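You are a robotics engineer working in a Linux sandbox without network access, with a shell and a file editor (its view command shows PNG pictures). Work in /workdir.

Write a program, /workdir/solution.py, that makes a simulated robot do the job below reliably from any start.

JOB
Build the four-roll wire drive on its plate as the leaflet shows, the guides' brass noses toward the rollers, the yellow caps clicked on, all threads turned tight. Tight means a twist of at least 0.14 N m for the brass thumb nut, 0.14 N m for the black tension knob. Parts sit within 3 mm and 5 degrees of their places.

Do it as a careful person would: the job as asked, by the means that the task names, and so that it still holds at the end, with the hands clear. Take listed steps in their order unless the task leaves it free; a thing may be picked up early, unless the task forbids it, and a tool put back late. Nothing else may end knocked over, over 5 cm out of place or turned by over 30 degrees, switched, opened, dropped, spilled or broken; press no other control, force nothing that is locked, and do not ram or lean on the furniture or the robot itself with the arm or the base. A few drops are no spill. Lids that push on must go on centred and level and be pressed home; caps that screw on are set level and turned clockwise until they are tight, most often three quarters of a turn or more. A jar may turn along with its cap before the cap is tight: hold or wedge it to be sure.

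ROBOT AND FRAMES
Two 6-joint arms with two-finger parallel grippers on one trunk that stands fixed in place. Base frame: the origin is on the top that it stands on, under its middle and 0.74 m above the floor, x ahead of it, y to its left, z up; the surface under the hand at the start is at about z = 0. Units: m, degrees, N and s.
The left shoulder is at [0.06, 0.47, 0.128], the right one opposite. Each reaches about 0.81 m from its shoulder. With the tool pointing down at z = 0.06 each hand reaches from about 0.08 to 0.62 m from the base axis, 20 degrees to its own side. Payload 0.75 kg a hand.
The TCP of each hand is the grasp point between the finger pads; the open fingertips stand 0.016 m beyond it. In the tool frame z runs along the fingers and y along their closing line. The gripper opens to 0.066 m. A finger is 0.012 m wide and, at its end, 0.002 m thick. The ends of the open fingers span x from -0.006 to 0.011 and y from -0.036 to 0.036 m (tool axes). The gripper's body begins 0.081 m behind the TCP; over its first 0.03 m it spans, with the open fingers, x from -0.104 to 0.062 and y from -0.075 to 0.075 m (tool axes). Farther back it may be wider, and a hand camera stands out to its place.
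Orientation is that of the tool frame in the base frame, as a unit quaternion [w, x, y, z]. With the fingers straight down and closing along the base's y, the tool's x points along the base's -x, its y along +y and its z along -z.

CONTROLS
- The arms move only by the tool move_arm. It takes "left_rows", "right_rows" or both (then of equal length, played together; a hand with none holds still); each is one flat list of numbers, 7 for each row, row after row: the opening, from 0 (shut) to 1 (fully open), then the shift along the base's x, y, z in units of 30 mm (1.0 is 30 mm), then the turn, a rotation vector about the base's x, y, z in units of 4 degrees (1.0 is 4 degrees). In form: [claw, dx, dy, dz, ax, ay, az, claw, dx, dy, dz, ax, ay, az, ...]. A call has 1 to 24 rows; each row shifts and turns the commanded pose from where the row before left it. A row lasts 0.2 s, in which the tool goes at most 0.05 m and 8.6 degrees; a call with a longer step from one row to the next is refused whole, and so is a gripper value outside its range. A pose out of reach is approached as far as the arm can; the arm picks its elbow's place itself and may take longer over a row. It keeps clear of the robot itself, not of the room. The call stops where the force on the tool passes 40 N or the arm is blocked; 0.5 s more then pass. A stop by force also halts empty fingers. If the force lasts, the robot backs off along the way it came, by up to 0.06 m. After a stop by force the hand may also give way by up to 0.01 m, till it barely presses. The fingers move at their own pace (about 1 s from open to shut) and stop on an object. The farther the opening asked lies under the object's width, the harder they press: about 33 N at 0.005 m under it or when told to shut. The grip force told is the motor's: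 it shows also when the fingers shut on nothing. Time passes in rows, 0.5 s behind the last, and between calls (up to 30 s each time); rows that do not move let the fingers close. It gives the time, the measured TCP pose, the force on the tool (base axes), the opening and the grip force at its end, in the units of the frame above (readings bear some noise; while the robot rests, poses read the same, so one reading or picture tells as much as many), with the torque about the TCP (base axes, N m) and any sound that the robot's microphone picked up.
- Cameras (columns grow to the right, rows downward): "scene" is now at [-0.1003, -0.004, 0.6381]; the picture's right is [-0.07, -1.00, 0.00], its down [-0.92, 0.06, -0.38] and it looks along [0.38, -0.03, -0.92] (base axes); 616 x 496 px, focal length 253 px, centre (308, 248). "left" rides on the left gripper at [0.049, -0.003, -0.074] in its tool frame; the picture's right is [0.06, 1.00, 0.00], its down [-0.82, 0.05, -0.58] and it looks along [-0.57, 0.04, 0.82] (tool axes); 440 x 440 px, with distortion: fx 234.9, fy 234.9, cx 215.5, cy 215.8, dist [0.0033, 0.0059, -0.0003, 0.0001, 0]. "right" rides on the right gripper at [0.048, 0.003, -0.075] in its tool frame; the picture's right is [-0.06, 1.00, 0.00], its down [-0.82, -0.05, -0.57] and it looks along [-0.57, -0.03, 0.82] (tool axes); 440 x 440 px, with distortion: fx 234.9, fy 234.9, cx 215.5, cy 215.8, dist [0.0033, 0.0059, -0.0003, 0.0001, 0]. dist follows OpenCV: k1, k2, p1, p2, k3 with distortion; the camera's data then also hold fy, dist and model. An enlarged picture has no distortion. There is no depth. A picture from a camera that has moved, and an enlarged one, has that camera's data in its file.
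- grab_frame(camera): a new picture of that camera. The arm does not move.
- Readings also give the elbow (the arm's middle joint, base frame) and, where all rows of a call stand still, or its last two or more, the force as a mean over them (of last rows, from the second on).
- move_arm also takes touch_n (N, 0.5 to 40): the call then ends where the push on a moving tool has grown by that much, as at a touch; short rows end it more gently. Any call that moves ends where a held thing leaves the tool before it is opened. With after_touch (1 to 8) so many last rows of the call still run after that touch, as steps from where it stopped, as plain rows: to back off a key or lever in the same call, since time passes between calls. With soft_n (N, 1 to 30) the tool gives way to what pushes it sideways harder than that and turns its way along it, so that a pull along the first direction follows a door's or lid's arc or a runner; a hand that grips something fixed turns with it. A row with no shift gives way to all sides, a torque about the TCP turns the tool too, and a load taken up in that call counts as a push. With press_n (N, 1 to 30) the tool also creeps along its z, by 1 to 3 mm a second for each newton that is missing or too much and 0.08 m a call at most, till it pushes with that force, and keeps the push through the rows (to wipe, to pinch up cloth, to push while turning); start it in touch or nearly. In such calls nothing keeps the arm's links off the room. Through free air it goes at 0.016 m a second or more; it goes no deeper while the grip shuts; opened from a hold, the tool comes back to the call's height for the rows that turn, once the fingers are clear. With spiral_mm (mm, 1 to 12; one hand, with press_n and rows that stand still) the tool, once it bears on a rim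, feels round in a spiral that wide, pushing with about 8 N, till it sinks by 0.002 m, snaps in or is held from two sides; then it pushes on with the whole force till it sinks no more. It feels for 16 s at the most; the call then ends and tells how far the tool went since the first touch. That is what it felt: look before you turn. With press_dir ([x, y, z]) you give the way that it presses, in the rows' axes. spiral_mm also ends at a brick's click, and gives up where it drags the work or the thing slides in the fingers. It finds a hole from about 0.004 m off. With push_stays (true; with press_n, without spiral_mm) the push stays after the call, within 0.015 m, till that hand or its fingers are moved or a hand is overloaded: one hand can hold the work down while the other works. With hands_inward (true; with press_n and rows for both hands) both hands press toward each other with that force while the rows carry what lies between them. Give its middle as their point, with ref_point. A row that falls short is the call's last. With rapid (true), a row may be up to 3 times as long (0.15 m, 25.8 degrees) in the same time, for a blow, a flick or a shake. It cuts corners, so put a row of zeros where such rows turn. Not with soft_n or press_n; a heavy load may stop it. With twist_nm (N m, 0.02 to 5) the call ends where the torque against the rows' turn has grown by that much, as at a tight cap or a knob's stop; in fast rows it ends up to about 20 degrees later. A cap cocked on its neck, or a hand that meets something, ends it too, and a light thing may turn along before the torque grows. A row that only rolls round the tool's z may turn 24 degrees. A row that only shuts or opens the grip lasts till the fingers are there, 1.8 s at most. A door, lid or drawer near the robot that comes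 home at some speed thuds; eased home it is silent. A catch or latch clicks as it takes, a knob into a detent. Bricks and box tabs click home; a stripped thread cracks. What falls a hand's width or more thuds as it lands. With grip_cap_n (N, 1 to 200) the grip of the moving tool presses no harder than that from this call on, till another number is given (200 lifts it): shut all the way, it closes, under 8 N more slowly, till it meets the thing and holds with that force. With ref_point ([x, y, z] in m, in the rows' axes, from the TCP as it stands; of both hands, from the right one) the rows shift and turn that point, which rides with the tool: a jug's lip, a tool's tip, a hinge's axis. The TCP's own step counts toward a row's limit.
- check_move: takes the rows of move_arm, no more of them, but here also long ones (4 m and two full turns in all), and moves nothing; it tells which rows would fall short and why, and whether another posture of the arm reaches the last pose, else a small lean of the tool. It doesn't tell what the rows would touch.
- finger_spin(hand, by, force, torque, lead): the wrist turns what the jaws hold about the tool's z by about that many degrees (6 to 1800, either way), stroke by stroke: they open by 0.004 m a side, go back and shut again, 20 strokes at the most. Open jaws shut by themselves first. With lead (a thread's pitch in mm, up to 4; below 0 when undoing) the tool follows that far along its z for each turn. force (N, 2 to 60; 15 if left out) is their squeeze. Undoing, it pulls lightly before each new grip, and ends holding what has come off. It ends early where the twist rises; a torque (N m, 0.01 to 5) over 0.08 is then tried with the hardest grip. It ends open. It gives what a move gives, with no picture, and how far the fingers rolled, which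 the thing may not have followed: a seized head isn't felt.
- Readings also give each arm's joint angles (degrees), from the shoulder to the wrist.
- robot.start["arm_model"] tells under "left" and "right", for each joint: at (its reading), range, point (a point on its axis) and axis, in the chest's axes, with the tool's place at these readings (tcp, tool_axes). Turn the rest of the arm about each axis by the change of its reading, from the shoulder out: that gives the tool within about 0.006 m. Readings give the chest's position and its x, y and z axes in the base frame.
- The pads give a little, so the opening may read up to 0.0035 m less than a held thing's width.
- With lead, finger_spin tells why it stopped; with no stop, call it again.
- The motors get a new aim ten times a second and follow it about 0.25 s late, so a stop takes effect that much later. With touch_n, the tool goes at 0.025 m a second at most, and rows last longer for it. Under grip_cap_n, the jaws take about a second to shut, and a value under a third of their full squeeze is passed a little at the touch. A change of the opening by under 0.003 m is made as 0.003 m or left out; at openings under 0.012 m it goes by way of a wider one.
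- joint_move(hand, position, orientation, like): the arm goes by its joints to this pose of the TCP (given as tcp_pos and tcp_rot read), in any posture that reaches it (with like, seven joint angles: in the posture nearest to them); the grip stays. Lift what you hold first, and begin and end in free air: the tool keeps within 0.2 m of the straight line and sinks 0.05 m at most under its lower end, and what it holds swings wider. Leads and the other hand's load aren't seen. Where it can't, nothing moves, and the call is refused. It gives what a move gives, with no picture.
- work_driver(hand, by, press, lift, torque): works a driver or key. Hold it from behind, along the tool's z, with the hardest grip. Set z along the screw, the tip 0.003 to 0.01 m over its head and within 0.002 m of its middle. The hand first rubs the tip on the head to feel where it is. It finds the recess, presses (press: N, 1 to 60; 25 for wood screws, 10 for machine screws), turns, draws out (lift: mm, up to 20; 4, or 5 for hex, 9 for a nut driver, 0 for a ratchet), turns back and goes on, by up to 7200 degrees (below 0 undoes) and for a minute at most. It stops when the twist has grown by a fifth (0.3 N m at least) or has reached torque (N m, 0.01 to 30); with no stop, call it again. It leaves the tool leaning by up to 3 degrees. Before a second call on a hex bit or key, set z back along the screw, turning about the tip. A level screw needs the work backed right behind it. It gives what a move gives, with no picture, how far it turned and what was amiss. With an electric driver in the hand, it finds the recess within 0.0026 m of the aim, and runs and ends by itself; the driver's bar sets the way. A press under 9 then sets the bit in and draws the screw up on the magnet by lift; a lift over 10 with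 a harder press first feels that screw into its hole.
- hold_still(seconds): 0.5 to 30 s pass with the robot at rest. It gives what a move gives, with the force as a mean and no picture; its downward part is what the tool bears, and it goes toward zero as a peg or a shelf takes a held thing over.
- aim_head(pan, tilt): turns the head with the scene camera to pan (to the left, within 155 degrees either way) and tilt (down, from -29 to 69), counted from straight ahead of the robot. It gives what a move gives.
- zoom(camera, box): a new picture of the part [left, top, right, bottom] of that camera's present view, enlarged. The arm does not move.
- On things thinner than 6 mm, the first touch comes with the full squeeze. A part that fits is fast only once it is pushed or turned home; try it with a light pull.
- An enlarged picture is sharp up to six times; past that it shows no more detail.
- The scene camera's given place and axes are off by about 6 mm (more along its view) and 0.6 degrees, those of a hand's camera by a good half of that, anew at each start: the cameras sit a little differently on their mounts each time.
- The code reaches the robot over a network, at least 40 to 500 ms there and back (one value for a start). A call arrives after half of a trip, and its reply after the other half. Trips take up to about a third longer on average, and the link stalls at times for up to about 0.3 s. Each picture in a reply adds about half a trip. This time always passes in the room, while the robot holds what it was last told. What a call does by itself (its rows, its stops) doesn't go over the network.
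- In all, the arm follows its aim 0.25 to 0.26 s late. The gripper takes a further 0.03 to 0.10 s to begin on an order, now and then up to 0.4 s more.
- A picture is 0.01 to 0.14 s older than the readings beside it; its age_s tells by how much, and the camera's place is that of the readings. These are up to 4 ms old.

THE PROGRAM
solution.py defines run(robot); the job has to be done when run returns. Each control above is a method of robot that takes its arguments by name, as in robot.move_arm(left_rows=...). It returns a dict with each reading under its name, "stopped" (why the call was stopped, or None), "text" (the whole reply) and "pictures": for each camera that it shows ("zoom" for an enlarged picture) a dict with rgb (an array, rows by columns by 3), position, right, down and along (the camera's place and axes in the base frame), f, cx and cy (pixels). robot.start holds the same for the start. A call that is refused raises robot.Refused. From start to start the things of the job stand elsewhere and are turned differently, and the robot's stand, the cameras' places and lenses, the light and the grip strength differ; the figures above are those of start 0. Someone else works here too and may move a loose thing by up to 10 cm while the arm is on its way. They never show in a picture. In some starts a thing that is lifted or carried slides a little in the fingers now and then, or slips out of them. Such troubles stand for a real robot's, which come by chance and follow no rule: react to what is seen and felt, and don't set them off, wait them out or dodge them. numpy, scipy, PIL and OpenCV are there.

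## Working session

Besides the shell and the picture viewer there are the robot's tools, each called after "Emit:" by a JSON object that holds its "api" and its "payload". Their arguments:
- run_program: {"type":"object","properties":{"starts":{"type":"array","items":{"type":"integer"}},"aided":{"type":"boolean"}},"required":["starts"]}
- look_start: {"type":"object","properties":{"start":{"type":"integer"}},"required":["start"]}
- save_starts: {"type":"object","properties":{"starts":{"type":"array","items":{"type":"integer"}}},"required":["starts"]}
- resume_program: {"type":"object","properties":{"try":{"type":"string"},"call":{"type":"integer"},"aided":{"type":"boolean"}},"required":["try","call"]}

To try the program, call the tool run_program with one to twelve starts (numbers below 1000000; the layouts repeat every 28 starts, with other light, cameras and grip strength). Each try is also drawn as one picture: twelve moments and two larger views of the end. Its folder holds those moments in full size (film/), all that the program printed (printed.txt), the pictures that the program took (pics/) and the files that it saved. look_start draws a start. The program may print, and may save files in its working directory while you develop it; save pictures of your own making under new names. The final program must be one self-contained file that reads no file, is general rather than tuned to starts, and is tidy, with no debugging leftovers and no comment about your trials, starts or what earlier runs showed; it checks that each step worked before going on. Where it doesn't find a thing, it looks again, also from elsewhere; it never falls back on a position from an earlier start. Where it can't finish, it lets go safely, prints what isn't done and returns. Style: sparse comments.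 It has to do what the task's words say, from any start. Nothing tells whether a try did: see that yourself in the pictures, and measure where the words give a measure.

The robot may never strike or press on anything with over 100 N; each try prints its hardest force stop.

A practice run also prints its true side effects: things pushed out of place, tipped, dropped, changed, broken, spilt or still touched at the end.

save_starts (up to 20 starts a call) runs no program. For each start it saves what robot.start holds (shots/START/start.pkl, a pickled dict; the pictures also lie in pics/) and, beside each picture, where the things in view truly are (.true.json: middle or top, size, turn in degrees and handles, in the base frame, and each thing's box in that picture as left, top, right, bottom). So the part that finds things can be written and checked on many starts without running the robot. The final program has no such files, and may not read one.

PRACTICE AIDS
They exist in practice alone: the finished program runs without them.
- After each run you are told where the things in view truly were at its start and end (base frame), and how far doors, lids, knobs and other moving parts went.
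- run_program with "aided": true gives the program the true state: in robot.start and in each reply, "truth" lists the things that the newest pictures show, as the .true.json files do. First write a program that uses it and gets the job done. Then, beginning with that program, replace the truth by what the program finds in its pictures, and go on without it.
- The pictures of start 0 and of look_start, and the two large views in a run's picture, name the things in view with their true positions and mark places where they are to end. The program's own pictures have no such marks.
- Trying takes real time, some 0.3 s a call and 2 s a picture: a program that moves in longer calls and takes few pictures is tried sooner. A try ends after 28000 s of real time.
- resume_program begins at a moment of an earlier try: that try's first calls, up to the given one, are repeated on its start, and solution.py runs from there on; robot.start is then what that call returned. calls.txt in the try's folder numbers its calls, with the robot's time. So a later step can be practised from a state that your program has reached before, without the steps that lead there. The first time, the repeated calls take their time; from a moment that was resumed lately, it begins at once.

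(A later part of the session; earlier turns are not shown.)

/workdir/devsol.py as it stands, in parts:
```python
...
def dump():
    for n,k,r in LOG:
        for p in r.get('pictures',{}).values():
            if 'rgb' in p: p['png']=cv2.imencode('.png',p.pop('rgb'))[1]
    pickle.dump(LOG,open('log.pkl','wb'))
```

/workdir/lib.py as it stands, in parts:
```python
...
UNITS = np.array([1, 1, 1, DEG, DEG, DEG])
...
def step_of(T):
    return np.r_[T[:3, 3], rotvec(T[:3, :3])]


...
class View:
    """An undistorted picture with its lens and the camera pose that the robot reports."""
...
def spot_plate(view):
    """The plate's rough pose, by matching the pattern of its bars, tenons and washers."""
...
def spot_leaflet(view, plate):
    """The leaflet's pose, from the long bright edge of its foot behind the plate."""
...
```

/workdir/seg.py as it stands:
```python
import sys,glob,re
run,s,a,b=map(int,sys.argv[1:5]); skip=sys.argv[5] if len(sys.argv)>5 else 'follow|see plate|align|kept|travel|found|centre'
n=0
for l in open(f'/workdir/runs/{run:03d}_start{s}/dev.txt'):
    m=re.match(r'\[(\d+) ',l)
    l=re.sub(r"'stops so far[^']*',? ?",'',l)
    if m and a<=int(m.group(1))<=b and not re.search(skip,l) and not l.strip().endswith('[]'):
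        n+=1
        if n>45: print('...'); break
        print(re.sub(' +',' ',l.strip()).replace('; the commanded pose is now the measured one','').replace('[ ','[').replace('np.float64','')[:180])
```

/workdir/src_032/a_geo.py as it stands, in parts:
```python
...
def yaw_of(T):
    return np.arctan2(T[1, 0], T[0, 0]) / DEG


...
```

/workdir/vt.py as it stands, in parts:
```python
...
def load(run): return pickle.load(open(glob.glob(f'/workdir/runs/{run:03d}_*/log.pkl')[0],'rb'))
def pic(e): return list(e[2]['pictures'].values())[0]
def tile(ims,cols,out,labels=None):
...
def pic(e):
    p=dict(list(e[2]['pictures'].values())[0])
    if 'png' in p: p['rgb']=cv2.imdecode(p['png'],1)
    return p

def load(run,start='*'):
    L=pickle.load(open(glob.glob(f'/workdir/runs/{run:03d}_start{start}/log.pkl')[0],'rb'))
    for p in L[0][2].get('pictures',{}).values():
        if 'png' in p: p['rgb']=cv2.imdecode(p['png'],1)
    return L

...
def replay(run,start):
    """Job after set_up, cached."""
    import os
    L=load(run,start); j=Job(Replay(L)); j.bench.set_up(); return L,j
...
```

```bash
cd /workdir && cat src/e_detect.py src/b_shapes.py
```

```text
# ---------------------------------------------------------------- finding things in pictures

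LEAST_SCORE = 0.48


def from_above(view, image, height, xs, ys):
    """A picture of the view laid out on a level plane, rows along x and columns along y."""
    x, y = np.meshgrid(xs, ys, indexing="ij")
    pixels = view.project(apply(inv(view.pose), np.dstack([x, y, np.full(x.shape, height)])))
    return cv2.remap(image.astype(np.float32), pixels.astype(np.float32), None, cv2.INTER_LINEAR,
                     borderMode=cv2.BORDER_REPLICATE)


def spot_plate(view):
    """The plate's rough pose, by matching the pattern of its bars, tenons and washers."""
    def detail(image):
        image = np.log(image + 20)
        return image - cv2.GaussianBlur(image, (0, 0), 8)

    xs, ys = np.arange(0, 640, 2.0), np.arange(-420, 420, 2.0)
    image = detail(from_above(view, view.smooth, PLATE_HEIGHT + 3, xs, ys))
    marks = [(corners, MATERIALS[m][0]) for corners, m in plate_solids(UP) if m in ("black", "brass")]
    matches = []
    for yaw in range(-180, 180, 4):
        pattern = np.full((140, 140, 3), MATERIALS["plate"][0], np.float32)
        for corners, colour in marks:
            cells = apply(upright((140, 140, 0), yaw), corners)[:, 1::-1] / 2
            cv2.fillConvexPoly(pattern, cv2.convexHull(np.round(cells * 8).astype(np.int32)), colour, shift=3)
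        _, score, _, (j, i) = cv2.minMaxLoc(cv2.matchTemplate(image, detail(pattern), cv2.TM_CCORR))
        matches.append((score, xs[i] + 140, ys[j] + 140, yaw))
    _, x, y, yaw = max(matches)
    return upright((x, y, PLATE_HEIGHT), yaw)


def spot_leaflet(view, plate):
    """The leaflet's pose, from the long bright edge of its foot behind the plate."""
    xs, ys = plate[0, 3] + np.arange(190, 420, 2.0), np.arange(-480, 480, 2.0)
    grey = np.log(from_above(view, view.smooth.mean(2), 0, xs, ys) + 20)
    rise = np.clip(np.gradient(grey, axis=0), -0.02, 0.08)
    matches = []
    for yaw in np.arange(-10, 10.1, 0.5):
        edge = np.zeros((41, 211), np.float32)
        slant = round(105 * np.sin(yaw * DEG))
        cv2.line(edge, (0, 20 + slant), (210, 20 - slant), 1.0)
        _, score, _, (j, i) = cv2.minMaxLoc(cv2.matchTemplate(rise, edge, cv2.TM_CCORR))
        matches.append((score, xs[i + 20], ys[j + 105], yaw))
    _, x, y, yaw = max(matches)
    return upright((x, y, 0), yaw) @ pose(turn=rot([0, LEAFLET_LEAN * DEG, 0]))


class Colours:
    """Which pixels show each material, judged against the table round them; fixtures are left out."""

    def __init__(self, view, fixtures):
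        self.view = view
        hidden = (paint(view, fixtures)[0] > 0).astype(np.uint8)
        rays = (np.dstack(np.meshgrid(*map(np.arange, view.size))) - view.centre) / view.f
        hidden[rays @ view.pose[2, :2] + view.pose[2, 2] > -0.15] = 1
        hidden[[0, -1]] = hidden[:, [0, -1]] = 1
        self.open = cv2.dilate(hidden, np.ones((3, 3))) == 0
        small, usable = view.smooth[::4, ::4] + 1, self.open[::4, ::4]
        grey = small.mean(2)
        table = np.median(small[usable & (grey >= np.percentile(grey[usable], 25))], axis=0)
        for blur, least, most in ((25, 0.55, 1.6), (12, 0.7, 1.2), (6, 0.75, 1.12)):
            ratio = small / table
            bare = usable & (ratio.min(2) > least) & (ratio.max(2) < most) & (np.ptp(ratio, axis=2) < 0.15)
            weight = np.dstack([bare] * 3).astype(np.float32)
            table = ((cv2.GaussianBlur(small * weight, (0, 0), blur) + 0.01 * table)
                     / (cv2.GaussianBlur(weight, (0, 0), blur) + 0.01))
        r, g, b = np.moveaxis((view.smooth + 1) / cv2.resize(table, tuple(view.size)), 2, 0)
        golden = (r > 1.03 * g) & (r < 1.5 * g) & (r > 0.3)
        self.masks = {name: mask & self.open for name, mask in {
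            "black": np.maximum(np.maximum(r, g), b) < 0.6 - 1.5 * np.maximum(abs(r - b) - 0.08, 0),
            "cream": (r > 1.09 * b) & (r < 1.5 * b) & (g > 1.03 * b) & (g > 0.42),
            "white": (b > 1.2) & (r < 1.1 * b),
            "red": (r > 1.45 * g) & (b > 0.78 * g) & (r > 0.5),
            "orange": (r > 1.55 * g) & (b < 0.78 * g) & (r > 0.4),
            "green": (g > 1.25 * r) & (g > 1.12 * b) & (g > 0.35),
            "blue": (b > 1.3 * r) & (b > 1.08 * g) & (b > 0.4),
            "yellow": golden & (g > 2.2 * b),
            "brass": golden & (g > 1.35 * b) & (g < 3.8 * b),
        }.items()}

    def silhouette(self, stance, T, material):
        solids = stance.seen(T)
        return np.array([False] + [own == material for _, own in solids])[paint(self.view, [(solids, T)])[0]]

    def agreement(self, stance, T, material):
        """The share of a part's silhouette that has its colour, less the share of a rim round it."""
        inside = self.silhouette(stance, T, material)
        rim = cv2.dilate(inside.astype(np.uint8), None, iterations=int(3 * self.view.f / T[2, 3]) + 1) > inside
        mask, shown = self.masks[material], (inside & self.open).sum()
        if shown < max(0.25 * inside.sum(), 30):
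            return 0.0
        return mask[inside].sum() / shown - mask[rim].sum() / ((rim & self.open).sum() + 1)

    def share_coloured(self, stance, T, material):
        shown = self.silhouette(stance, T, material) & self.open
        return self.masks[material][shown].sum() / (shown.sum() + 1)

    def share_shown(self, stance, T):
        corners = self.view.project(apply(T, np.concatenate([corners for corners, _ in stance.solids])))
        inside = self.silhouette(stance, T, stance.kind.material)
        return self.view.contains(corners).mean() * (inside & self.open).sum() / (inside.sum() + 1)

    def rules_out(self, part):
        """Whether the place of a part shows clearly and has nothing of its colours."""
        T = inv(self.view.pose) @ part.frame
        if not 50 < T[2, 3] < 2.0 * self.view.f or self.share_shown(part.stance, T) < 0.7:
            return False
        return all(self.share_coloured(part.stance, T, material) < 0.1 for material in part.kind.colours)

    def nose_evidence(self, stance, T):
        """Positive where brass shows at the place of a guide's nose, negative where it should and does not."""
        return (self.masks["brass"][self.silhouette(stance, T, "brass") & self.open] - 0.2).sum()

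    def shows_bore(self, stance, T):
        """Whether the middle of a part's upper face is darker than the rest of it."""
        rings = np.array([lathe("face", (radius, stance.height))[0] for radius in (2, 7)])
        middle, rest = self.view.sample(self.view.project(apply(T, rings))).mean((1, 2))
        log('   bore', middle / rest, T[2, 3]) #D
        return middle < 0.72 * rest


class Part:
    """A loose part in an upright frame on the table, with how sure the look was that placed it."""

    def __init__(self, stance, frame, score=0.8):
        self.stance, self.kind, self.score = stance, stance.kind, score
        self.frame = upright(frame[:3, 3], yaw_of(frame) if stance.period else 0)
        self.pose = self.frame @ stance.rest
        self.middle = frame[:3, 3] + UP * stance.height / 2

    def distance(self, place):
        return np.hypot(*(self.middle - place)[:2])

    def confirms(self, known):
        is_turned = self.stance.is_lying and abs(wrap(yaw_of(self.frame) - yaw_of(known.frame))) > 25
        return self.stance is known.stance and self.distance(known.middle) < 8 and not is_turned

    def overrides(self, known):
        return self.score > known.score - (0.3 if self.kind is known.kind else 0.05)


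def fit_resting(view, stance, place, fixtures, reach, yaws=None):
    """Fits a part that rests on the table within so many mm of a place."""
    eye, yaws = view.pose[:3, 3], yaws or np.arange(0, stance.period or 1, 15)
    for reach in (reach, 2.0):
        guesses = [inv(view.pose) @ upright((*place[:2], 0), yaw) for yaw in yaws]
        scale = view.f / max(guesses[0][2, 3], 40)
        swept = [sweep(view, stance.seen(T), [T], reach * scale, max(1.0, scale), before=fixtures) for T in guesses]
        T = view.pose @ max(swept, key=lambda result: result[1])[0]
        ray = apply(T, UP * stance.height / 2) - eye
        place, yaws = T[:3, 3] - ray * T[2, 3] / ray[2], [yaw_of(T)]
    T = inv(view.pose) @ upright(place, yaws[0])
    return Fit(view, stance.seen(T), T, [5, 5, 0.8, 0.2, 0.2, 10], (max(3, 2 * scale), 2.5, 2), before=fixtures, spacing=2.0)


def likely_places(colours, stance):
    """The places on the table where a part's colour gathers."""
    xs, ys, material = np.arange(-45, 720, 3.0), np.arange(-600, 630, 3.0), stance.kind.material
    height = stance.height * (1.0 if material in ("white", "red", "green") else 0.5)
    density = cv2.GaussianBlur(from_above(colours.view, colours.masks[material], height, xs, ys), (0, 0), 3.6)
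    peaks = (density > 0.15) & (density < 0.995) & (density == cv2.dilate(density, np.ones((9, 9))))
    return [(xs[i], ys[j], height) for i, j in np.argwhere(peaks)]


def find_part(colours, fixtures, stance, place, farthest):
    """The part that a view shows in this stance near a place, up to so far from the camera; else None."""
    view, kind = colours.view, stance.kind
    seen_at = apply(inv(view.pose), place)
    if not view.contains(view.project(seen_at), 4) or seen_at[2] < 50 or np.linalg.norm(seen_at) > farthest:
        return None
    fit = fit_resting(view, stance, place, fixtures, 10)
    if stance.period == 360:
        T = view.pose @ fit.T
        reverse = fit_resting(view, stance, T[:3, 3], fixtures, 3, [yaw_of(T) + 180])
        fit = max(fit, reverse, key=lambda fit: colours.nose_evidence(stance, fit.T) if kind.is_guide else fit.support)
    T = fit.T
    if fit.support < 0.35 or abs((view.pose @ T)[2, 3]) > 7 or T[2, 3] < 40:
        return None
    agreement = max(colours.agreement(stance, T, material) for material in kind.colours)
    score = (2 * agreement + fit.support) / 3 * (0.6 + 0.4 * colours.share_shown(stance, T))
    nose_shows = kind is MIDDLE_GUIDE or kind.is_guide and stance.is_lying
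    if nose_shows and colours.nose_evidence(stance, T) <= 0:
        score *= 0.6 if T[2, 3] < 200 else 0.95
    if kind is CAP and (stance.period or colours.shows_bore(stance, T) != stance.is_lying):
        score *= 0.85
    if kind in GEARS and stance.is_lying:
        score *= 0.95
    if agreement < 0.3 or score < 0.75 * LEAST_SCORE:
        return None
    part = Part(stance, view.pose @ T, score); part.dbg = (agreement, fit.support, colours.share_coloured(stance, T, "brass")); return part #D
    return Part(stance, view.pose @ T, score)


def distinct(parts, *earlier):
    """The surest of those parts that claim the same place; in doubt, the one that is in the earlier lists too."""
    kept = []
    for part in sorted(parts, key=lambda part: -part.score - sum(0.05 * any(map(part.confirms, known)) for known in earlier)):
        if all(part.distance(other.middle) > 20 for other in kept):
            kept.append(part)
    return kept


# ---------------------------------------------------------------- shapes

# Typical colour and how much its brightness varies. "face" and "side" give edges of any colour, "mixed" gives none.
MATERIALS = {
    "table": ((118, 120, 112), 0.2), "plate": ((122, 122, 122), 0.15), "steel": ((135, 135, 135), 0.35),
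    "black": ((30, 31, 33), 0.4), "brass": ((135, 100, 35), 0.5), "cream": ((165, 152, 122), 0.12),
    "white": ((175, 173, 168), 0.1), "red": ((170, 35, 30), 0.3), "green": ((30, 115, 50), 0.3),
    "blue": ((35, 80, 140), 0.3), "orange": ((200, 70, 10), 0.3), "yellow": ((190, 150, 20), 0.3),
    "face": (None, 0), "side": (None, 0), "mixed": (None, 0),
}


def lathe(material, *profile, at=(0, 0), sides=48):
    """A convex solid of revolution from (radius, height) pairs."""
    a = np.arange(sides) * 2 * np.pi / sides
    rings = [np.c_[at[0] + r * np.cos(a), at[1] + r * np.sin(a), np.full(sides, z)] for r, z in profile]
    return np.concatenate(rings), material


def block(material, xs, ys, zs, bevel=0.0):
    low, high = np.sort([xs, ys, zs]).T
    signs = np.array([(x, y, z) for x in (-1, 1) for y in (-1, 1) for z in (-1, 1)])
    ways = np.r_[np.eye(3), (1 - np.eye(3)) / np.sqrt(2)]
    return np.concatenate([(low + high) / 2 + signs * ((high - low) / 2 - bevel + bevel * w) for w in ways]), material


def teeth(material, count, *sections):
    """Ribs round the z axis from (radius, half width, low, high) sections."""
    rib = np.array([(r, side * half, z) for r, half, *zs in sections for side in (-1, 1) for z in zs])
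    return [(apply(upright((0, 0, 0), 360 * k / count), rib), material) for k in range(count)]


def fingers(opening):
    """Both fingers in the tool frame."""
    tip = [(x, y, 16) for x in (-1.62, 8.27) for y in (0, 1.73)]
    waist = [(x, y, -35) for x in (-20.16, 18.52) for y in (5.17, 24.26)]
    root = [(x, y, z) for x, z in ((-34, -74), (-16, -82), (37, -60), (38, -68)) for y in (7, 30)]
    return [((np.array(corners) + [0, opening / 2, 0]) * [1, side, 1], material)
            for corners, material in ((tip + waist, "black"), (waist + root, "mixed")) for side in (-1, 1)]


def level(solid, height, way=1):
    """A solid of revolution laid along x at some height."""
    corners, material = solid
    return corners[:, [2, 0, 1]] * [way, 1, 1] + [0, 0, height], material


# Each part has a plain shape, to find it on the table, and a fine one, to measure it from close by.
def gear(material, root, count):
    bore, flank = ([], "black") if material == "black" else ([lathe("black", (5.5, 21.5))], "side")
    plain = [lathe(material, (root + 0.9, 0), (root + 0.9, 9.6)), lathe(material, (10.9, 10), (10.9, 21.8)), *bore]
    fine = []
    for look, heights in ((flank, (0, 9.4)), ("face", (9.4,))):
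        fine += [lathe(look, *((root, z) for z in heights))]
        fine += teeth(look, count, (root - 0.5, 1.02, *heights), (root + 1.65, 0.45, *heights))
    return plain, fine + [lathe("side", (10.9, 9.4), (10.9, 21.5)), lathe("face", (10.77, 22)), lathe("side", (5.53, 22))]


def roller(material):
    ring = [lathe(material, (17.4, 12)), lathe("steel", (12.6, 12))]
    return ([lathe("steel", (18.5, 0), (18.5, 11.3), (17.8, 12)), *ring],
            [lathe("mixed", (19.5, 0), (19.5, 12)), lathe("steel", (18.5, 12)), *ring])


def guide(material, *ways):
    def body(look, low=0):
        return block(look, (-11.12, 11.12), (-6.69, 6.69), (low, 32), 0.85)

    noses = [level(lathe("brass", (3.42, 11.5), (1.66, 19.91), sides=12), 20, way) for way in ways]
    slot = block("side", (-7.6, 7.6), (-3, 3), (0, 0))
    if material == "white":
        return ([slot, *noses, body("side"), block("white", (-10.9, 10.9), (-6.5, 6.5), (0.2, 31.8))],
                [body("side"), *noses, body("side", 28)])
    hole = level(lathe("black", (2.88, -11.5), sides=24), 20)
    return [slot, *noses, body(material)], [body(material), *noses, hole, body(material, 28)]


def cap():
    body = lathe("yellow", (12.93, 0.17), (12.93, 11.05), (11.03, 13))
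    return [body], [body, lathe("face", (11.03, 13))]


def nut():
    flange, head = lathe("brass", (13.48, 0.22), (13.48, 2.5)), ((11.8, 17.15), (11.8, 28), (10.4, 29))
    return ([flange, lathe("brass", (7, 2), (7, 18)), lathe("brass", *head)],
            [flange, lathe("face", (13.2, 3.05)), lathe("side", *head)])


def knob():
    stem = lathe("black", (9.75, 0.4), (9.75, 17))
    return ([stem, lathe("black", (13.7, 16), (13.7, 31), (12.5, 32))],
            [stem, lathe("black", (13.06, 16), (13.06, 30.74)), *teeth("black", 10, (12.56, 3.2, 16, 30.74), (14.3, 0.6, 16, 30.74)),
             lathe("face", (11.9, 32)), *teeth("face", 10, (11.4, 2.9, 32), (13.1, 0.55, 32))])


class Stance:
    """A way for a kind of part to rest on the table. Rest is its pose in an upright frame beneath its middle."""

    def __init__(self, kind, shape, turn=0, tilt=0):
        self.kind, self.is_lying = kind, tilt != 0
        self.rest = np.eye(4)
        if self.is_lying:
            tipped = pose(turn=rot([0, -tilt * DEG, 0])) @ upright((0, 0, -kind.height / 2), turn)
            self.rest = raised(tipped, -min(apply(tipped, corners)[:, 2].min() for corners, _ in shape))
        self.solids = [(apply(self.rest, corners), material) for corners, material in shape]
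        for corners, material in self.solids:
            if material == "white":  # only the upper face is brighter than the table
                corners[corners[:, 2] < np.median(corners[:, 2])] = corners[corners[:, 2].argmax()]
        self.height = max(corners[:, 2].max() for corners, _ in self.solids)
        self.period = 360 if self.is_lying else int(kind.period * kind.is_guide)
        self.period *= tilt != 180 or kind.is_guide

    def seen(self, T):
        """The solids back to front, for a camera that sees the frame at T."""
        if not (self.kind.is_guide or self.is_lying):
            return self.solids
        return sorted(self.solids, key=lambda solid: -np.linalg.norm(apply(T, solid[0].mean(0))))


class Kind:
    """A kind of part: its looks, its height, where the fingertips take it and how it may lie after a fall."""

    def __init__(self, name, material, shapes, height, grip_width, grip_height, period=0.0, lying=()):
        self.name, self.material, self.height, self.period = name, material, height, period
        self.grip_width, self.grip_height = grip_width, grip_height
        self.is_guide = period >= 180
        self.colours = (material, "brass") if material == "white" else (material,)
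        self.standing, self.lying = Stance(self, shapes[0]), [Stance(self, shapes[0], *way) for way in lying]
        self.plain, self.fine = self.standing.solids, shapes[1]


# Turns and tilts of a fallen part: on its side or its head; a guide also on a nose and either edge, or on its back.
ROUND = [(0, 90), (0, 180)]
TWO_NOSED = [(90, 90), (0, 180), (180, 131), (180, 63)]
ONE_NOSED = TWO_NOSED + [(-90, 90), (0, 90)]

DRIVE_GEAR = Kind("cream drive gear", "cream", gear("cream", 21.4, 30), 22, 22, 12, period=360 / 30, lying=ROUND + [(0, 134)])
HUB_GEAR = Kind("black hub gear", "black", gear("black", 18.02, 26), 22, 22, 12, period=360 / 26, lying=ROUND + [(0, 125)])
FEED_ROLLER = Kind("red feed roller", "red", roller("red"), 12, 37, 2)
PRESSURE_ROLLER = Kind("green pressure roller", "green", roller("green"), 12, 37, 2)
INLET_GUIDE = Kind("blue inlet guide", "blue", guide("blue", 1), 32, 14, 14, period=360, lying=ONE_NOSED)
MIDDLE_GUIDE = Kind("white middle guide", "white", guide("white", 1, -1), 32, 14, 14, period=180, lying=TWO_NOSED)
OUTLET_GUIDE = Kind("orange outlet guide", "orange", guide("orange", 1), 32, 14, 14, period=360, lying=ONE_NOSED)
CAP = Kind("yellow axle cap", "yellow", cap(), 13, 26, 2.5, lying=ROUND)
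NUT = Kind("brass thumb nut", "brass", nut(), 29, 24, 16, lying=[(0, 93), (0, 180)])
KNOB = Kind("black tension knob", "black", knob(), 32, 28.5, 16, period=36, lying=ROUND)
KINDS = (DRIVE_GEAR, HUB_GEAR, FEED_ROLLER, PRESSURE_ROLLER, INLET_GUIDE, MIDDLE_GUIDE, OUTLET_GUIDE, CAP, NUT, KNOB)
GEARS, THREADED = (DRIVE_GEAR, HUB_GEAR), (NUT, KNOB)


class Seat:
    """Where a part ends, in the plate frame. Its foot meets the peg at entry and clears it at top."""

    def __init__(self, kind, where, at, height, entry, top, yaw=0.0):
        self.kind, self.name = kind, f"{kind.name} ({where})"
        self.at, self.height, self.entry, self.top = np.array(at, float), height, entry, top
        self.pose = upright((*at, height), yaw)
        self.aim = self.at + (0.3 if kind is PRESSURE_ROLLER else 0, 0)


# The plate frame: origin on its top under the middle guide, x toward the motor, y toward WIRE IN.
PLATE_HEIGHT = 42.0
FRONT_AXLES = {"front left": (-18.75, 38), "front right": (-18.75, -38)}
REAR_AXLES = {"rear left": (18.75, 38), "rear right": (18.75, -38)}
STUDS = {"left": (53, 86), "right": (53, -86)}
STEPS = [
    [Seat(DRIVE_GEAR, "front", (-37, 0), 2, 24.3, 24.3)],
    [Seat(HUB_GEAR, where, at, 2, 24, 33) for where, at in (FRONT_AXLES | REAR_AXLES).items()],
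    [Seat(kind, where, at, 12, 24, 33)
     for kind, axles in ((FEED_ROLLER, FRONT_AXLES), (PRESSURE_ROLLER, REAR_AXLES)) for where, at in axles.items()],
    [Seat(MIDDLE_GUIDE, "middle", (0, 0), 0, 10, 10, 90), Seat(INLET_GUIDE, "left", (0, 80), 0, 10, 10, -90),
     Seat(OUTLET_GUIDE, "right", (0, -80), 0, 10, 10, 90)],
    [Seat(CAP, where, at, 24, 32, 32) for where, at in REAR_AXLES.items()],
    [Seat(NUT, where, at, 24, 33.4, 33.4) for where, at in FRONT_AXLES.items()],
    [Seat(KNOB, where, at, 26, 37.5, 37.5) for where, at in STUDS.items()],
]
SEATS = [seat for step in STEPS for seat in step]

LEAFLET_LEAN = 26.0
LEAFLET = [block("mixed", (-5, 3), (-216, 216), (-5, 320))]
BEHIND_LEAFLET = block("mixed", (-3, 200), (-220, 220), (0, 320))


def plate_solids(eye, mounted=()):
    """The plate and the parts on it, back to front as seen from the eye (in the plate frame)."""
    solids = [block("mixed", (-62, 66), (-104, 104), (-40, -8)), block("mixed", (-13, 13), (-126, 126), (-40, -34)),
              block("mixed", (-73, 79), (-115, 115), (-8, 0)), block("plate", (-70, 75), (-111, 111), (0, 0)),
              level(lathe("mixed", (28, 74), (28, 160), sides=16), -16)]
    solids += [block("black", (43, 56.9), (8.05 * side, 80 * side), (0, 3.4), 0.9) for side in (-1, 1)]
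    solids += [block("black", (40, 65.8), (73.05 * side, 99 * side), (0, 3.9), 0.9) for side in (-1, 1)]
    stacks = {(0, y): [block("black", (-2.45, 2.45), (y - 6.95, y + 6.95), (0, 10.1), 0.9)] for y in (-80, 0, 80)}
    for at in [(-37, 0), *FRONT_AXLES.values(), *REAR_AXLES.values()]:
        solids.append(lathe("brass", (8.7, 0), (9.03, 0.3), (9.03, 1.7), (8.7, 2), at=at, sides=32))
        stacks[at] = [lathe("mixed", (5.3, 2), (5.3, 24), (3.3, 33 if at[1] else 24), at=at, sides=16)]
    for at in STUDS.values():
        stacks[at] = [lathe("mixed", (9.5, 4), (10.7, 26.5), at=at, sides=16),
                      lathe("mixed", (3.3, 26), (3.3, 38), at=at, sides=12)]
    for seat in mounted:
        swollen = seat.pose @ np.diag([1.06, 1.06, 1.02, 1])
        stacks[tuple(seat.at)] += [(apply(swollen, corners), "mixed") for corners, _ in seat.kind.plain]
    for at in sorted(stacks, key=lambda at: -np.hypot(*(at - eye[:2]))):
        solids += stacks[at]
    return solids
```

```bash
cd /workdir && python seg.py 33 46 181 300 'bore' | grep -v 'found \(red\|green\|yellow\|brass\|white\|blue\|orange\)' | cut -c1-200 | head -50; cat t24.py; ls runs/033_start46/pics | grep png | sed -n '55,95p' | tr '\n' ' '; sed -n '176,200p' runs/033_start46/calls.txt | cut -c1-150
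```

```text
[181 290] TEXT move_arm ['stopped in row 7 (left hand): the held thing left the tool']
[181 290] TROUBLE black hub gear (rear right) the left arm did not get there: stopped in row 7 (left hand): the held thing left the tool
[184 295] travel left [(24.0), (24.0), (24.0), (24.0), (24.0)]
[185 299] follow left 16 q [3. -22. 117. -7. 83. 2.] way [-1. -1. 1. 1. -1. -1.] lag [0.25 0.74 0.26 -0.2 -0.01 0.02] dq [-0.04 -0.27 -0.16 -0.02 -0.08 -0.33] err [0.57 0.23 2.04]
[188 0] found black tension knob [328.16 418.02 -0.06] 0 0.94 [0.92 0.98 0. ]
[188 0] found black tension knob [197.7 -408.01 -0.04] 0 0.93 [0.9 0.98 0. ]
[188 0] found black hub gear LYING [364.41 103.36 0.01] -49 0.76 [0.92 1. 0. ]
[188 0] found black tension knob [571.07 201.43 -0.01] 0 0.57 [0.75 0.79 0. ]
[189 310] follow left 2 q [3. -22. 117. -7. 83. 2.] way [1. 1. 1. 0. 1. 1.] lag [-0.21 0.03 0.17 -0.13 0.01 -0.29] dq [-0.09 0.12 -0.21 -0.06 0.21 -0.13] err [0.27 0.63 0.64]
[192 0] found black tension knob [328.11 417.97 -0.05] 0 0.94 [0.92 0.98 0. ]
[192 0] found black tension knob [197.65 -407.97 -0.03] 0 0.92 [0.9 0.98 0. ]
[192 0] found black hub gear LYING [364.46 103.31 -0.01] -49 0.76 [0.92 1. 0. ]
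[192 0] found black tension knob [571.17 201.4 -0.01] 0 0.57 [0.77 0.79 0. ]
[192 0] travel left [(24.0), (24.0), (24.0), (24.0), (24.0)]
[193 325] follow left 17 q [55. 45. 28. -7. 111. 2.] way [1. 1. -1. 1. 1. 1.] lag [0.07 1.11 -1.09 0.08 1.32 -0.21] dq [0.21 0.72 -2.31 0.26 1.49 -0.03] err [-2.35 -1.86 4.61]
[194 0] found black hub gear LYING [367.13 106.26 -0.12] -82 0.63 [0.69 0.6 0. ]
...
from vt import *
import sys
ims=[];lab=[]
for a in sys.argv[2:]:
    s,idx=a.split(':'); L=load(int(sys.argv[1]),s)
    for i in map(int,idx.split(',')):
        while L[i][0]!='zoom': i+=1
        im=pic(L[i])['rgb']; ims.append(cv2.resize((255*(im/255.)**0.75).astype('u1'),(400,400*im.shape[0]//im.shape[1]),interpolation=cv2.INTER_AREA)); lab.append(f'{s}:{i}')
tile(ims,min(4,len(ims)),'a',lab)
133_zoom.png 139_zoom.png 141_zoom.png 142_zoom.png 144_zoom.png 147_zoom.png 149_zoom.png 151_zoom.png 153_zoom.png 155_zoom.png 158_zoom.png 159_zoom.png 163_zoom.png 164_zoom.png 168_zoom.png 170_zoom.png 173_zoom.png 178_zoom.png 180_zoom.png 182_zoom.png 184_zoom.png 186_zoom.png 188_zoom.png 190_zoom.png 192_zoom.png 193_zoom.png 198_zoom.png 199_zoom.png 202_zoom.png 205_zoom.png 207_zoom.png 218_zoom.png 219_zoom.png 220_zoom.png 223_zoom.png 224_zoom.png 225_zoom.png 227_zoom.png 230_zoom.png 232_zoom.png 233_zoom.png 176 282.4 s zoom
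177 284.1 s move_arm
178 285.6 s move_arm
179 287.2 s move_arm
180 288.4 s move_arm
181 290.2 s move_arm
182 291.6 s move_arm
183 293.6 s move_arm
184 294.6 s joint_move
185 299.4 s move_arm
186 299.6 s zoom
187 300.0 s zoom
188 300.4 s zoom
189 309.9 s move_arm
190 310.2 s zoom
191 310.6 s zoom
192 310.9 s zoom
193 325.4 s move_arm
194 325.7 s zoom
195 342.9 s move_arm
196 343.1 s zoom
197 349.3 s move_arm
198 349.5 s zoom
199 349.9 s zoom
200 350.3 s zoom
```

```bash
cd /workdir && cat seg.py; grep -n 'hub gear\|plan' runs/033_start46/dev.txt | awk -F'[][ ]+' '$2>=181 && $2<300' | cut -c1-170 | head -50; python t24.py 33 46:187,194,196,204; cat vt.py
```

```text
import sys,glob,re
run,s,a,b=map(int,sys.argv[1:5]); skip=sys.argv[5] if len(sys.argv)>5 else 'follow|see plate|align|kept|travel|found|centre'
n=0
for l in open(f'/workdir/runs/{run:03d}_start{s}/dev.txt'):
    m=re.match(r'\[(\d+) ',l)
    l=re.sub(r"'stops so far[^']*',? ?",'',l)
    if m and a<=int(m.group(1))<=b and not re.search(skip,l) and not l.strip().endswith('[]'):
        n+=1
        if n>45: print('...'); break
        print(re.sub(' +',' ',l.strip()).replace('; the commanded pose is now the measured one','').replace('[ ','[').replace('np.float64','')[:180])
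306:[181 290] TROUBLE black hub gear (rear right) the left arm did not get there: stopped in row 7 (left hand): the held thing left the tool; the commanded pose is now th
332:[188 0]    found black hub gear LYING [364.41 103.36   0.01] -49 0.76 [0.92 1.   0.  ]
358:[192 0]    found black hub gear LYING [364.46 103.31  -0.01] -49 0.76 [0.92 1.   0.  ]
371:[194 0]    found black hub gear LYING [367.13 106.26  -0.12] -82 0.63 [0.69 0.6  0.  ]
372:[194 0]    found black hub gear LYING [557.04 213.89   0.03] 0 0.53 [0.72 0.71 0.  ]
373:[194 0] plan black hub gear (rear right) left [557.04 213.89  21.83] pick 90 180 12.0 52.0
401:[200 0]    found black hub gear LYING [364.46 103.32  -0.01] -49 0.76 [0.92 1.   0.  ]
408:[202 0]    found black hub gear LYING [367.32 105.84  -0.1 ] -82 0.6 [0.69 0.52 0.  ]
429:[210 0]    found black hub gear LYING [363.93 104.42   0.  ] -57 0.79 [0.93 1.   0.  ]
441:[214 0]    found black hub gear LYING [364.81 103.59  -0.03] -74 0.75 [0.92 0.93 0.  ]
470:[226 0]    found black hub gear LYING [364.75 104.35  -0.01] -82 0.65 [0.78 0.92 0.  ]
504:[246 0] TROUBLE black hub gear (rear right) no black hub gear was found within reach
530:[252 0]    found black hub gear LYING [364.34 103.22  -0.01] -49 0.76 [0.91 1.   0.  ]
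537:[255 0]    found black hub gear LYING [367.04 106.93  -0.14] -83 0.65 [0.7  0.64 0.  ]
558:[263 0]    found black hub gear LYING [364.42 104.57   0.01] -57 0.78 [0.93 0.97 0.  ]
570:[267 0]    found black hub gear LYING [365.3  103.66  -0.05] -73 0.77 [0.92 0.96 0.  ]
600:[279 0]    found black hub gear LYING [364.93 104.32   0.02] -83 0.65 [0.77 0.92 0.  ]
633:[299 0] TROUBLE black hub gear (rear right) no black hub gear was found within reach
from lib import *
import pickle,glob
from PIL import Image
np.set_printoptions(suppress=True,precision=2,linewidth=220)
def load(run): return pickle.load(open(glob.glob(f'/workdir/runs/{run:03d}_*/log.pkl')[0],'rb'))
def pic(e): return list(e[2]['pictures'].values())[0]
def tile(ims,cols,out,labels=None):
    w=max(i.shape[1] for i in ims); h=max(i.shape[0] for i in ims)
    rows=(len(ims)+cols-1)//cols
    o=np.zeros((h*rows,w*cols,3),np.uint8)
    for k,i in enumerate(ims):
        i=np.ascontiguousarray(i).copy()
        if labels is not None: cv2.putText(i,str(labels[k]),(3,14),0,0.5,(255,255,0),1)
        o[(k//cols)*h:(k//cols)*h+i.shape[0],(k%cols)*w:(k%cols)*w+i.shape[1]]=i
    Image.fromarray(o).save('/workdir/v/'+out+'.png')
def draw(view,fits,s=1,gam=0.7):
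    im=cv2.resize((255*(view.rgb/255.)**gam).astype('u1'),None,fx=s,fy=s)
    for f in fits:
        if not hasattr(f,'line'): continue
        px=(view.project(apply(f.T,f.line.points))+0.5)*s-0.5
        for p,g in zip(np.round(px).astype(int),f.good):
            if 0<=p[1]<im.shape[0] and 0<=p[0]<im.shape[1]: im[p[1],p[0]]=(0,255,0) if g else (255,0,255)
    return im
def readT(r,h):
    q=r[h+'_tcp_rot']; return pose(np.array(r[h+'_tcp_pos'])*1e3,Rotation.from_quat([*q[1:],q[0]]).as_matrix())
def pic(e):
    p=dict(list(e[2]['pictures'].values())[0])
    if 'png' in p: p['rgb']=cv2.imdecode(p['png'],1)
    return p

def load(run,start='*'):
    L=pickle.load(open(glob.glob(f'/workdir/runs/{run:03d}_start{start}/log.pkl')[0],'rb'))
    for p in L[0][2].get('pictures',{}).values():
        if 'png' in p: p['rgb']=cv2.imdecode(p['png'],1)
    return L

import lib
lib.log=lambda *a:None
class Replay:
    class Refused(Exception): pass
    def __init__(s,L): s.L=L; s.i=0; s.start=L[0][2]
    def __getattr__(s,n):
        if n.startswith('__'): raise AttributeError(n)
        def f(**k):
            s.i+=1
            while s.L[s.i][0]!=n: s.i+=1
            e=s.L[s.i]; r=dict(e[2])
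            if n=='zoom': r['pictures']={'zoom':pic(e)}
            return r
        return f
def replay(run,start):
    """Job after set_up, cached."""
    import os
    L=load(run,start); j=Job(Replay(L)); j.bench.set_up(); return L,j
def handview(L,i,arm):
    k=i-1
    while arm.side+'_width' not in L[k][2]: k-=1
    arm.read(L[k][2]); arm.robot.i=i-1; return arm.look()
def flat(view,T,z,half=27,res=0.08,rings=(),gain=None):
    """picture laid on plane z of the part at camera pose T"""
    import copy; v=copy.copy(view); v.pose=inv(T); xs=np.arange(-half,half,res)
    im=from_above(v,v.rgb,z,xs,xs); lo,hi=np.percentile(im,[1,97 if gain is None else gain]); im=np.clip((im-lo)/(hi-lo)*255,0,255).astype('u1'); c=len(xs)//2
    for r in range(1,int(half)):
        for dx,dy in((1,0),(-1,0),(0,1),(0,-1)):
            cv2.circle(im,(int(round(c+dx*r/res)),int(round(c+dy*r/res))),2 if r%5==0 else 1,(255,0,0) if r%5==0 else (0,255,0),-1)
    return im
def commands(L,arm):
    """yields (index, joint commands of rows, q after (reading), precise q or None)"""
    aim=None
    for i,(n,k,r) in enumerate(L):
        if n=='joint_move' and k['hand']==arm.side:
            o=k['orientation']; aim=pose(np.array(k['position'])*1e3,Rotation.from_quat([*o[1:],o[0]]).as_matrix())
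        if n=='move_arm' and arm.side+'_rows' in k:
            C=[]
            for row in np.reshape(k[arm.side+'_rows'],(-1,7)):
                aim=pose(aim[:3,3]+row[1:4]*30,rot(row[4:]*4*DEG)@aim[:3,:3]); C.append(arm.inverse(aim))
            arm.read(r); q=arm.q; p=None
            if i+1<len(L) and L[i+1][0]=='zoom' and L[i+1][1]['camera']==arm.side:
                P=L[i+1][2]['pictures']['zoom']; ax=np.array([P[k] for k in ("right","down","along")],float).T
                p=arm.inverse(pose(np.array(P['position'])*1e3,Rotation.from_matrix(ax).as_matrix())@inv(arm.reported_mount))
            yield i,np.array(C),q,p
```

View /workdir/v/a.png

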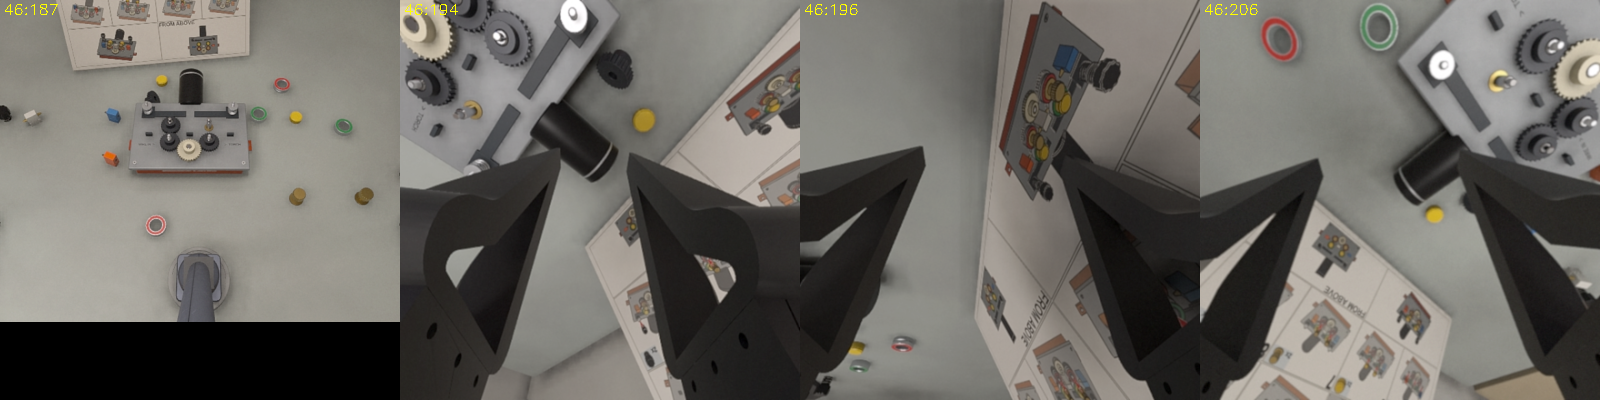

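```bash
cd /workdir && cat t58.py; cat t45.py; cat > t60.py <<'E'
from vt import *
L,j=replay(33,46); b=j.bench
print('leaflet',step_of(b.leaflet)/UNITS,'plate',step_of(b.plate)/UNITS)
im=pic(L[194])['rgb']; print(im.shape)
ims=[cv2.resize(im[40:240,380:580] if im.shape[0]>500 else im[20:130,190:300],(500,500))]
i=1
while L[i][0]!='zoom': i+=1
ims.append(pic(L[i])['rgb'])
tile(ims,2,'a')
E
python t60.py; python - <<'E'
import json,glob
for f in glob.glob('/workdir/shots/18/pics/*scene*.true.json'):
    d=json.load(open(f))
    for t in (d if isinstance(d,list) else d.get('things',d)):
        s=str(t)
        if 'eaflet' in s: print(s[:400])
E
```

```text
from vt import *
L,j=replay(31,49); b=j.bench; arm=b.arms[1]; b.mounted=SEATS[:4]
for i in (184,187,189,192,195,197,199,201,204):
    v=handview(L,i,arm); fx=b.fixtures(v); c=Colours(v,fx); o=[]
    for st in (HUB_GEAR.lying[0],HUB_GEAR.lying[2]):
        p=find_part(c,fx,st,np.array([85,-141.5,19]),230)
        o.append(p and (round(float(p.score),2),round(yaw_of(p.frame)),np.round(p.dbg[:2],2).tolist()))
    st=HUB_GEAR.lying[0]; f=fit_resting(v,st,np.array([85,-141.5,0]),fx,3,[44.]); a=c.agreement(st,f.T,'black')
    print(i,o,'known',round(f.support,2),round(a,2),round((2*a+f.support)/3*.95,2),round(yaw_of(v.pose@f.T)))
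from vt import *
import sys
run,s=map(int,sys.argv[1:3]); L,j=replay(run,s); b=j.bench; allp=b.parts
for kind in map(eval,sys.argv[3:]):
  k=[i for i,x in enumerate(SEATS) if x.kind is kind][0]; b.upset={kind}
  b.mounted=SEATS[:k]; b.parts=[p for p in allp if p.kind not in {x.kind for x in b.mounted}]
  for part in [p for p in b.parts if p.kind is kind]:
    P=j.picks(part)
    print(part.pose[:3,3],yaw_of(part.pose),b.plate[:3,3],len(P),sorted((round(float(c),1),a.side,st,g.turn,round(float(g.room),1),round(a.ease(g.tool(part.pose)))) for (a,st),(c,g) in P.items())[:5])
    if len(P)>3: continue
    ob=b.obstacles(part); R=[]
    for turn in range(0,360,90 if kind.is_guide else 15):
      for lean in range(-35,36,5):
       for e in(-1,1):
        g=Grasp(kind,turn,lean,0,e); T=g.tool(part.pose)
        bo=clearance(ob,apply(T,HAND)); f=max(float(clearance(ob,apply(T,finger_points(g.span+2*gap))).round(1)) for gap in PICK_GAPS); ea=[round(a.ease(T)) for a in b.arms]
        R.append((min((bo-10)/2,f-1.5,max(ea)),turn,lean,e,'body',round(bo),'fing',f,ea,'pole',round(np.hypot(*apply(T,HAND)[:,:2].T).min())))
    for r in sorted(R)[::-1][:6]: print('   ',*r[1:])
leaflet [607.1  120.     0.    -1.47  25.97   6.39] plate [262.85  18.    41.99   0.     0.     0.04]
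(440, 440, 3)
```

View /workdir/v/a.png

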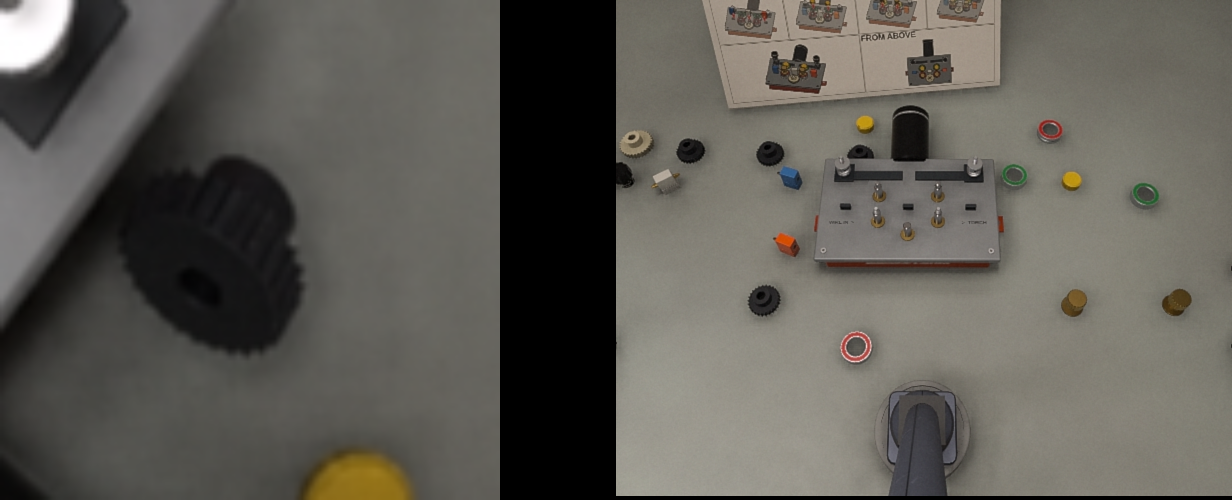

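```bash
cd /workdir && cat > t61.py <<'E'
from vt import *
import os,re
from multiprocessing import Pool
def f(d):
    run,s=map(int,re.findall(r'\d+',os.path.basename(d)))
    try: L=load(run,s)
    except Exception: return None
    i=1
    while L[i][0]!='zoom': i+=1
    if L[i][1]['camera']!='scene': return None
    p=pic(L[i]); v=View(p); P=spot_plate(v)
    return run,s,p,P
if __name__=='__main__':
    D=[d for d in sorted(glob.glob('runs/0*_start*')) if int(os.path.basename(d)[:3])>=14]
    R=[r for r in Pool(8).map(f,D) if r]
    R={r[1]:r for r in R}
    pickle.dump(R,open('wides.pkl','wb'))
    for s in sorted(R,key=lambda s:(s%28,s)):
        run,s,p,P=R[s]; T=spot_leaflet(View(p),P)
        print(s%28,s,P[:2,3].round(),T[:2,3].round(),round(yaw_of(T),1),end=' | ')
E
time python t61.py; cat src/a_geo.py | head -90
```

```text
"""Builds the four-roll wire drive. Lengths are in mm; poses are 4x4 matrices."""
import re
from collections import Counter
from contextlib import suppress
from itertools import islice

import cv2
import numpy as np
from scipy.optimize import least_squares
from scipy.spatial.transform import Rotation

# ---------------------------------------------------------------- geometry

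DEG = np.pi / 180
UP = np.array([0.0, 0.0, 1.0])
UNITS = np.array([1, 1, 1, DEG, DEG, DEG])


def rot(vector):
    return cv2.Rodrigues(np.array(vector, float))[0]


def rotvec(matrix):
    return Rotation.from_matrix(matrix).as_rotvec()


def pose(place=(0, 0, 0), turn=np.eye(3)):
    T = np.eye(4)
    T[:3, :3], T[:3, 3] = turn, place
    return T


def upright(place, yaw=0.0):
    return pose(place, rot(UP * yaw * DEG))


def inv(T):
    return pose(-T[:3, :3].T @ T[:3, 3], T[:3, :3].T)


def apply(T, points):
    return np.asarray(points, float) @ T[:3, :3].T + T[:3, 3]


def nudge(step):
    return pose(step[:3], rot(step[3:]))


def step_of(T):
    return np.r_[T[:3, 3], rotvec(T[:3, :3])]


def are_near(a, b, distance, angle):
    turn = a[:3, :3].T @ b[:3, :3]
    return np.linalg.norm((a - b)[:3, 3]) < distance and np.trace(turn) > 1 + 2 * np.cos(angle * DEG)


def raised(T, height):
    return pose(UP * height) @ T


def yaw_of(T):
    return np.arctan2(T[1, 0], T[0, 0]) / DEG


def tilt_of(T):
    return np.arccos(min(1.0, abs(T[2, 2]))) / DEG


def wrap(angle, period=360.0):
    return (angle + period / 2) % period - period / 2


def tool_at(place, heading, lean=0.0):
    """Tool pose with the fingers down and the hand camera looking toward the heading."""
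    return pose(place, rot(UP * heading * DEG) @ rot([0, (180 - lean) * DEG, 0]))

multiprocessing.pool.RemoteTraceback: 
"""
Traceback (most recent call last):
  File "/workdir/t61.py", line 9, in f
    while L[i][0]!='zoom': i+=1
          ~^^^
IndexError: list index out of range
"""

The above exception was the direct cause of the following exception:

Traceback (most recent call last):
  File "/workdir/t61.py", line 15, in <module>
    R=[r for r in Pool(8).map(f,D) if r]
                  ~~~~~~~~~~~^^^^^
IndexError: list index out of range

real	0m2.398s
user	0m1.832s
sys	0m1.425s
```

```bash
cd /workdir && sed -i "s/    i=1$/    i=1\n    if len(L)<30: return None/" t61.py && time python t61.py; ls shots | wc -l; nproc
```

```text
14
2multiprocessing.pool.RemoteTraceback: 
"""
Traceback (most recent call last):
  File "/workdir/t61.py", line 10, in f
    while L[i][0]!='zoom': i+=1
          ~^^^
IndexError: list index out of range
"""

The above exception was the direct cause of the following exception:

Traceback (most recent call last):
  File "/workdir/t61.py", line 16, in <module>
    R=[r for r in Pool(8).map(f,D) if r]
                  ~~~~~~~~~~~^^^^^
IndexError: list index out of range

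real	0m1.349s
user	0m1.811s
sys	0m0.605s
```

```bash
cd /workdir && sed -i "s/    if len(L)<30: return None/    if not any(e[0]=='zoom' for e in L[:8]) or not any(e[0]=='aim_head' for e in L[:8]): return None/; s/Pool(8)/Pool(2)/" t61.py && time python t61.py
```

```text
multiprocessing.pool.RemoteTraceback: 
"""
Traceback (most recent call last):
  File "/workdir/t61.py", line 12, in f
    p=pic(L[i]); v=View(p); P=spot_plate(v)
                              ~~~~~~~~~~^^^
  File "/workdir/lib.py", line 822, in spot_plate
    image = detail(from_above(view, view.smooth, PLATE_HEIGHT + 3, xs, ys))
                   ~~~~~~~~~~^^^^^^^^^^^^^^^^^^^^^^^^^^^^^^^^^^^^^^^^^^^^^
  File "/workdir/lib.py", line 810, in from_above
    pixels = view.project(apply(inv(view.pose), np.dstack([x, y, np.full(x.shape, height)])))
                                    ^^^^^^^^^
AttributeError: 'View' object has no attribute 'pose'
"""

The above exception was the direct cause of the following exception:

Traceback (most recent call last):
  File "/workdir/t61.py", line 16, in <module>
    R=[r for r in Pool(2).map(f,D) if r]
                  ~~~~~~~~~~~^^^^^
AttributeError: 'View' object has no attribute 'pose'

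real	0m0.801s
user	0m0.924s
sys	0m0.280s
```

```bash
cd /workdir && sed -i "s/v=View(p); P=/v=V(p); P=/; s/spot_leaflet(View(p)/spot_leaflet(V(p)/; s/^def f(d):/def V(p):\n    v=View(p); v.pose=v.reported; return v\ndef f(d):/" t61.py && time python t61.py
```

```text
0 0 [320. -72.] [550.  -4.] -2.5 | 1 1 [318. 114.] [558. 214.] 3.5 | 1 29 [308. 120.] [550. 222.] 3.5 | 2 2 [216.  20.] [478. -42.] -2.0 | 2 30 [216.  16.] [484. -52.] -2.0 | 3 3 [266.  10.] [518.  36.] -4.0 | 3 31 [256.  14.] [498.  36.] -4.5 | 4 4 [326. -34.] [582.  34.] 1.5 | 4 32 [318. -28.] [574.  36.] 0.5 | 5 5 [256.  20.] [510.  98.] 1.5 | 5 33 [258.  16.] [508.  94.] 1.5 | 6 6 [312. -24.] [572. -98.] -1.5 | 6 34 [312. -34.] [ 576. -110.] -1.0 | 7 7 [320. 118.] [568. 112.] -0.5 | 7 35 [310. 120.] [558. 108.] -0.5 | 8 8 [304.  68.] [546. -20.] 3.0 | 8 36 [312.  74.] [560. -16.] 3.0 | 9 9 [306.  66.] [562. -36.] -1.5 | 9 37 [320.  68.] [582. -40.] -2.5 | 10 10 [258.  30.] [514.  30.] -1.0 | 10 38 [264.  28.] [524.  30.] -1.5 | 11 11 [256. -90.] [498. -42.] 0.0 | 11 39 [264. -68.] [506. -16.] -0.5 | 12 12 [262. -80.] [520. -76.] -2.5 | 12 40 [270. -72.] [528. -66.] -4.0 | 13 13 [326.  30.] [606. -16.] 0.0 | 13 41 [304.  28.] [572. -12.] 0.0 | 14 14 [204. -34.] [452.  56.] 0.0 | 14 42 [214. -40.] [458.  48.] 1.0 | 15 15 [214.  20.] [472.   6.] 1.5 | 15 43 [204.  30.] [456.  16.] 1.0 | 16 16 [264. -32.] [520. -80.] -0.5 | 16 44 [262. -28.] [518. -74.] 0.0 | 17 17 [312.  72.] [676.  84.] -0.5 | 17 45 [308.  84.] [676.  70.] -1.0 | 18 18 [264.  20.] [494.  90.] 6.5 | 18 46 [248.  20.] [478.  48.] 6.5 | 19 19 [310.  70.] [656. 104.] 0.0 | 19 47 [316.  64.] [668. 112.] 0.0 | 20 20 [310.  74.] [554.  98.] -4.0 | 21 21 [310.  78.] [564.  80.] 0.0 | 21 49 [310.  78.] [562.  80.] -0.5 | 22 22 [316. -28.] [560.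 -22.] 5.0 | 23 23 [252.  24.] [614.  86.] -1.0 | 24 24 [270. -90.] [510. -94.] 6.5 | 25 25 [272.  16.] [524. -74.] -2.0 | 26 26 [250. -72.] [602. -68.] 5.5 | 27 27 [308. -30.] [554.  14.] 3.0 | 
real	0m35.918s
user	1m5.578s
sys	0m1.259s
```

```bash
cd /workdir && cat > t62.py <<'E'
from vt import *
R=pickle.load(open('wides.pkl','rb'))
S=[17,45,19,47,23,26,46,13,0]
tile([R[s][2]['rgb'][:170,40:580] for s in S],3,'a',S)
E
python t62.py
```

```text
(no output)
```

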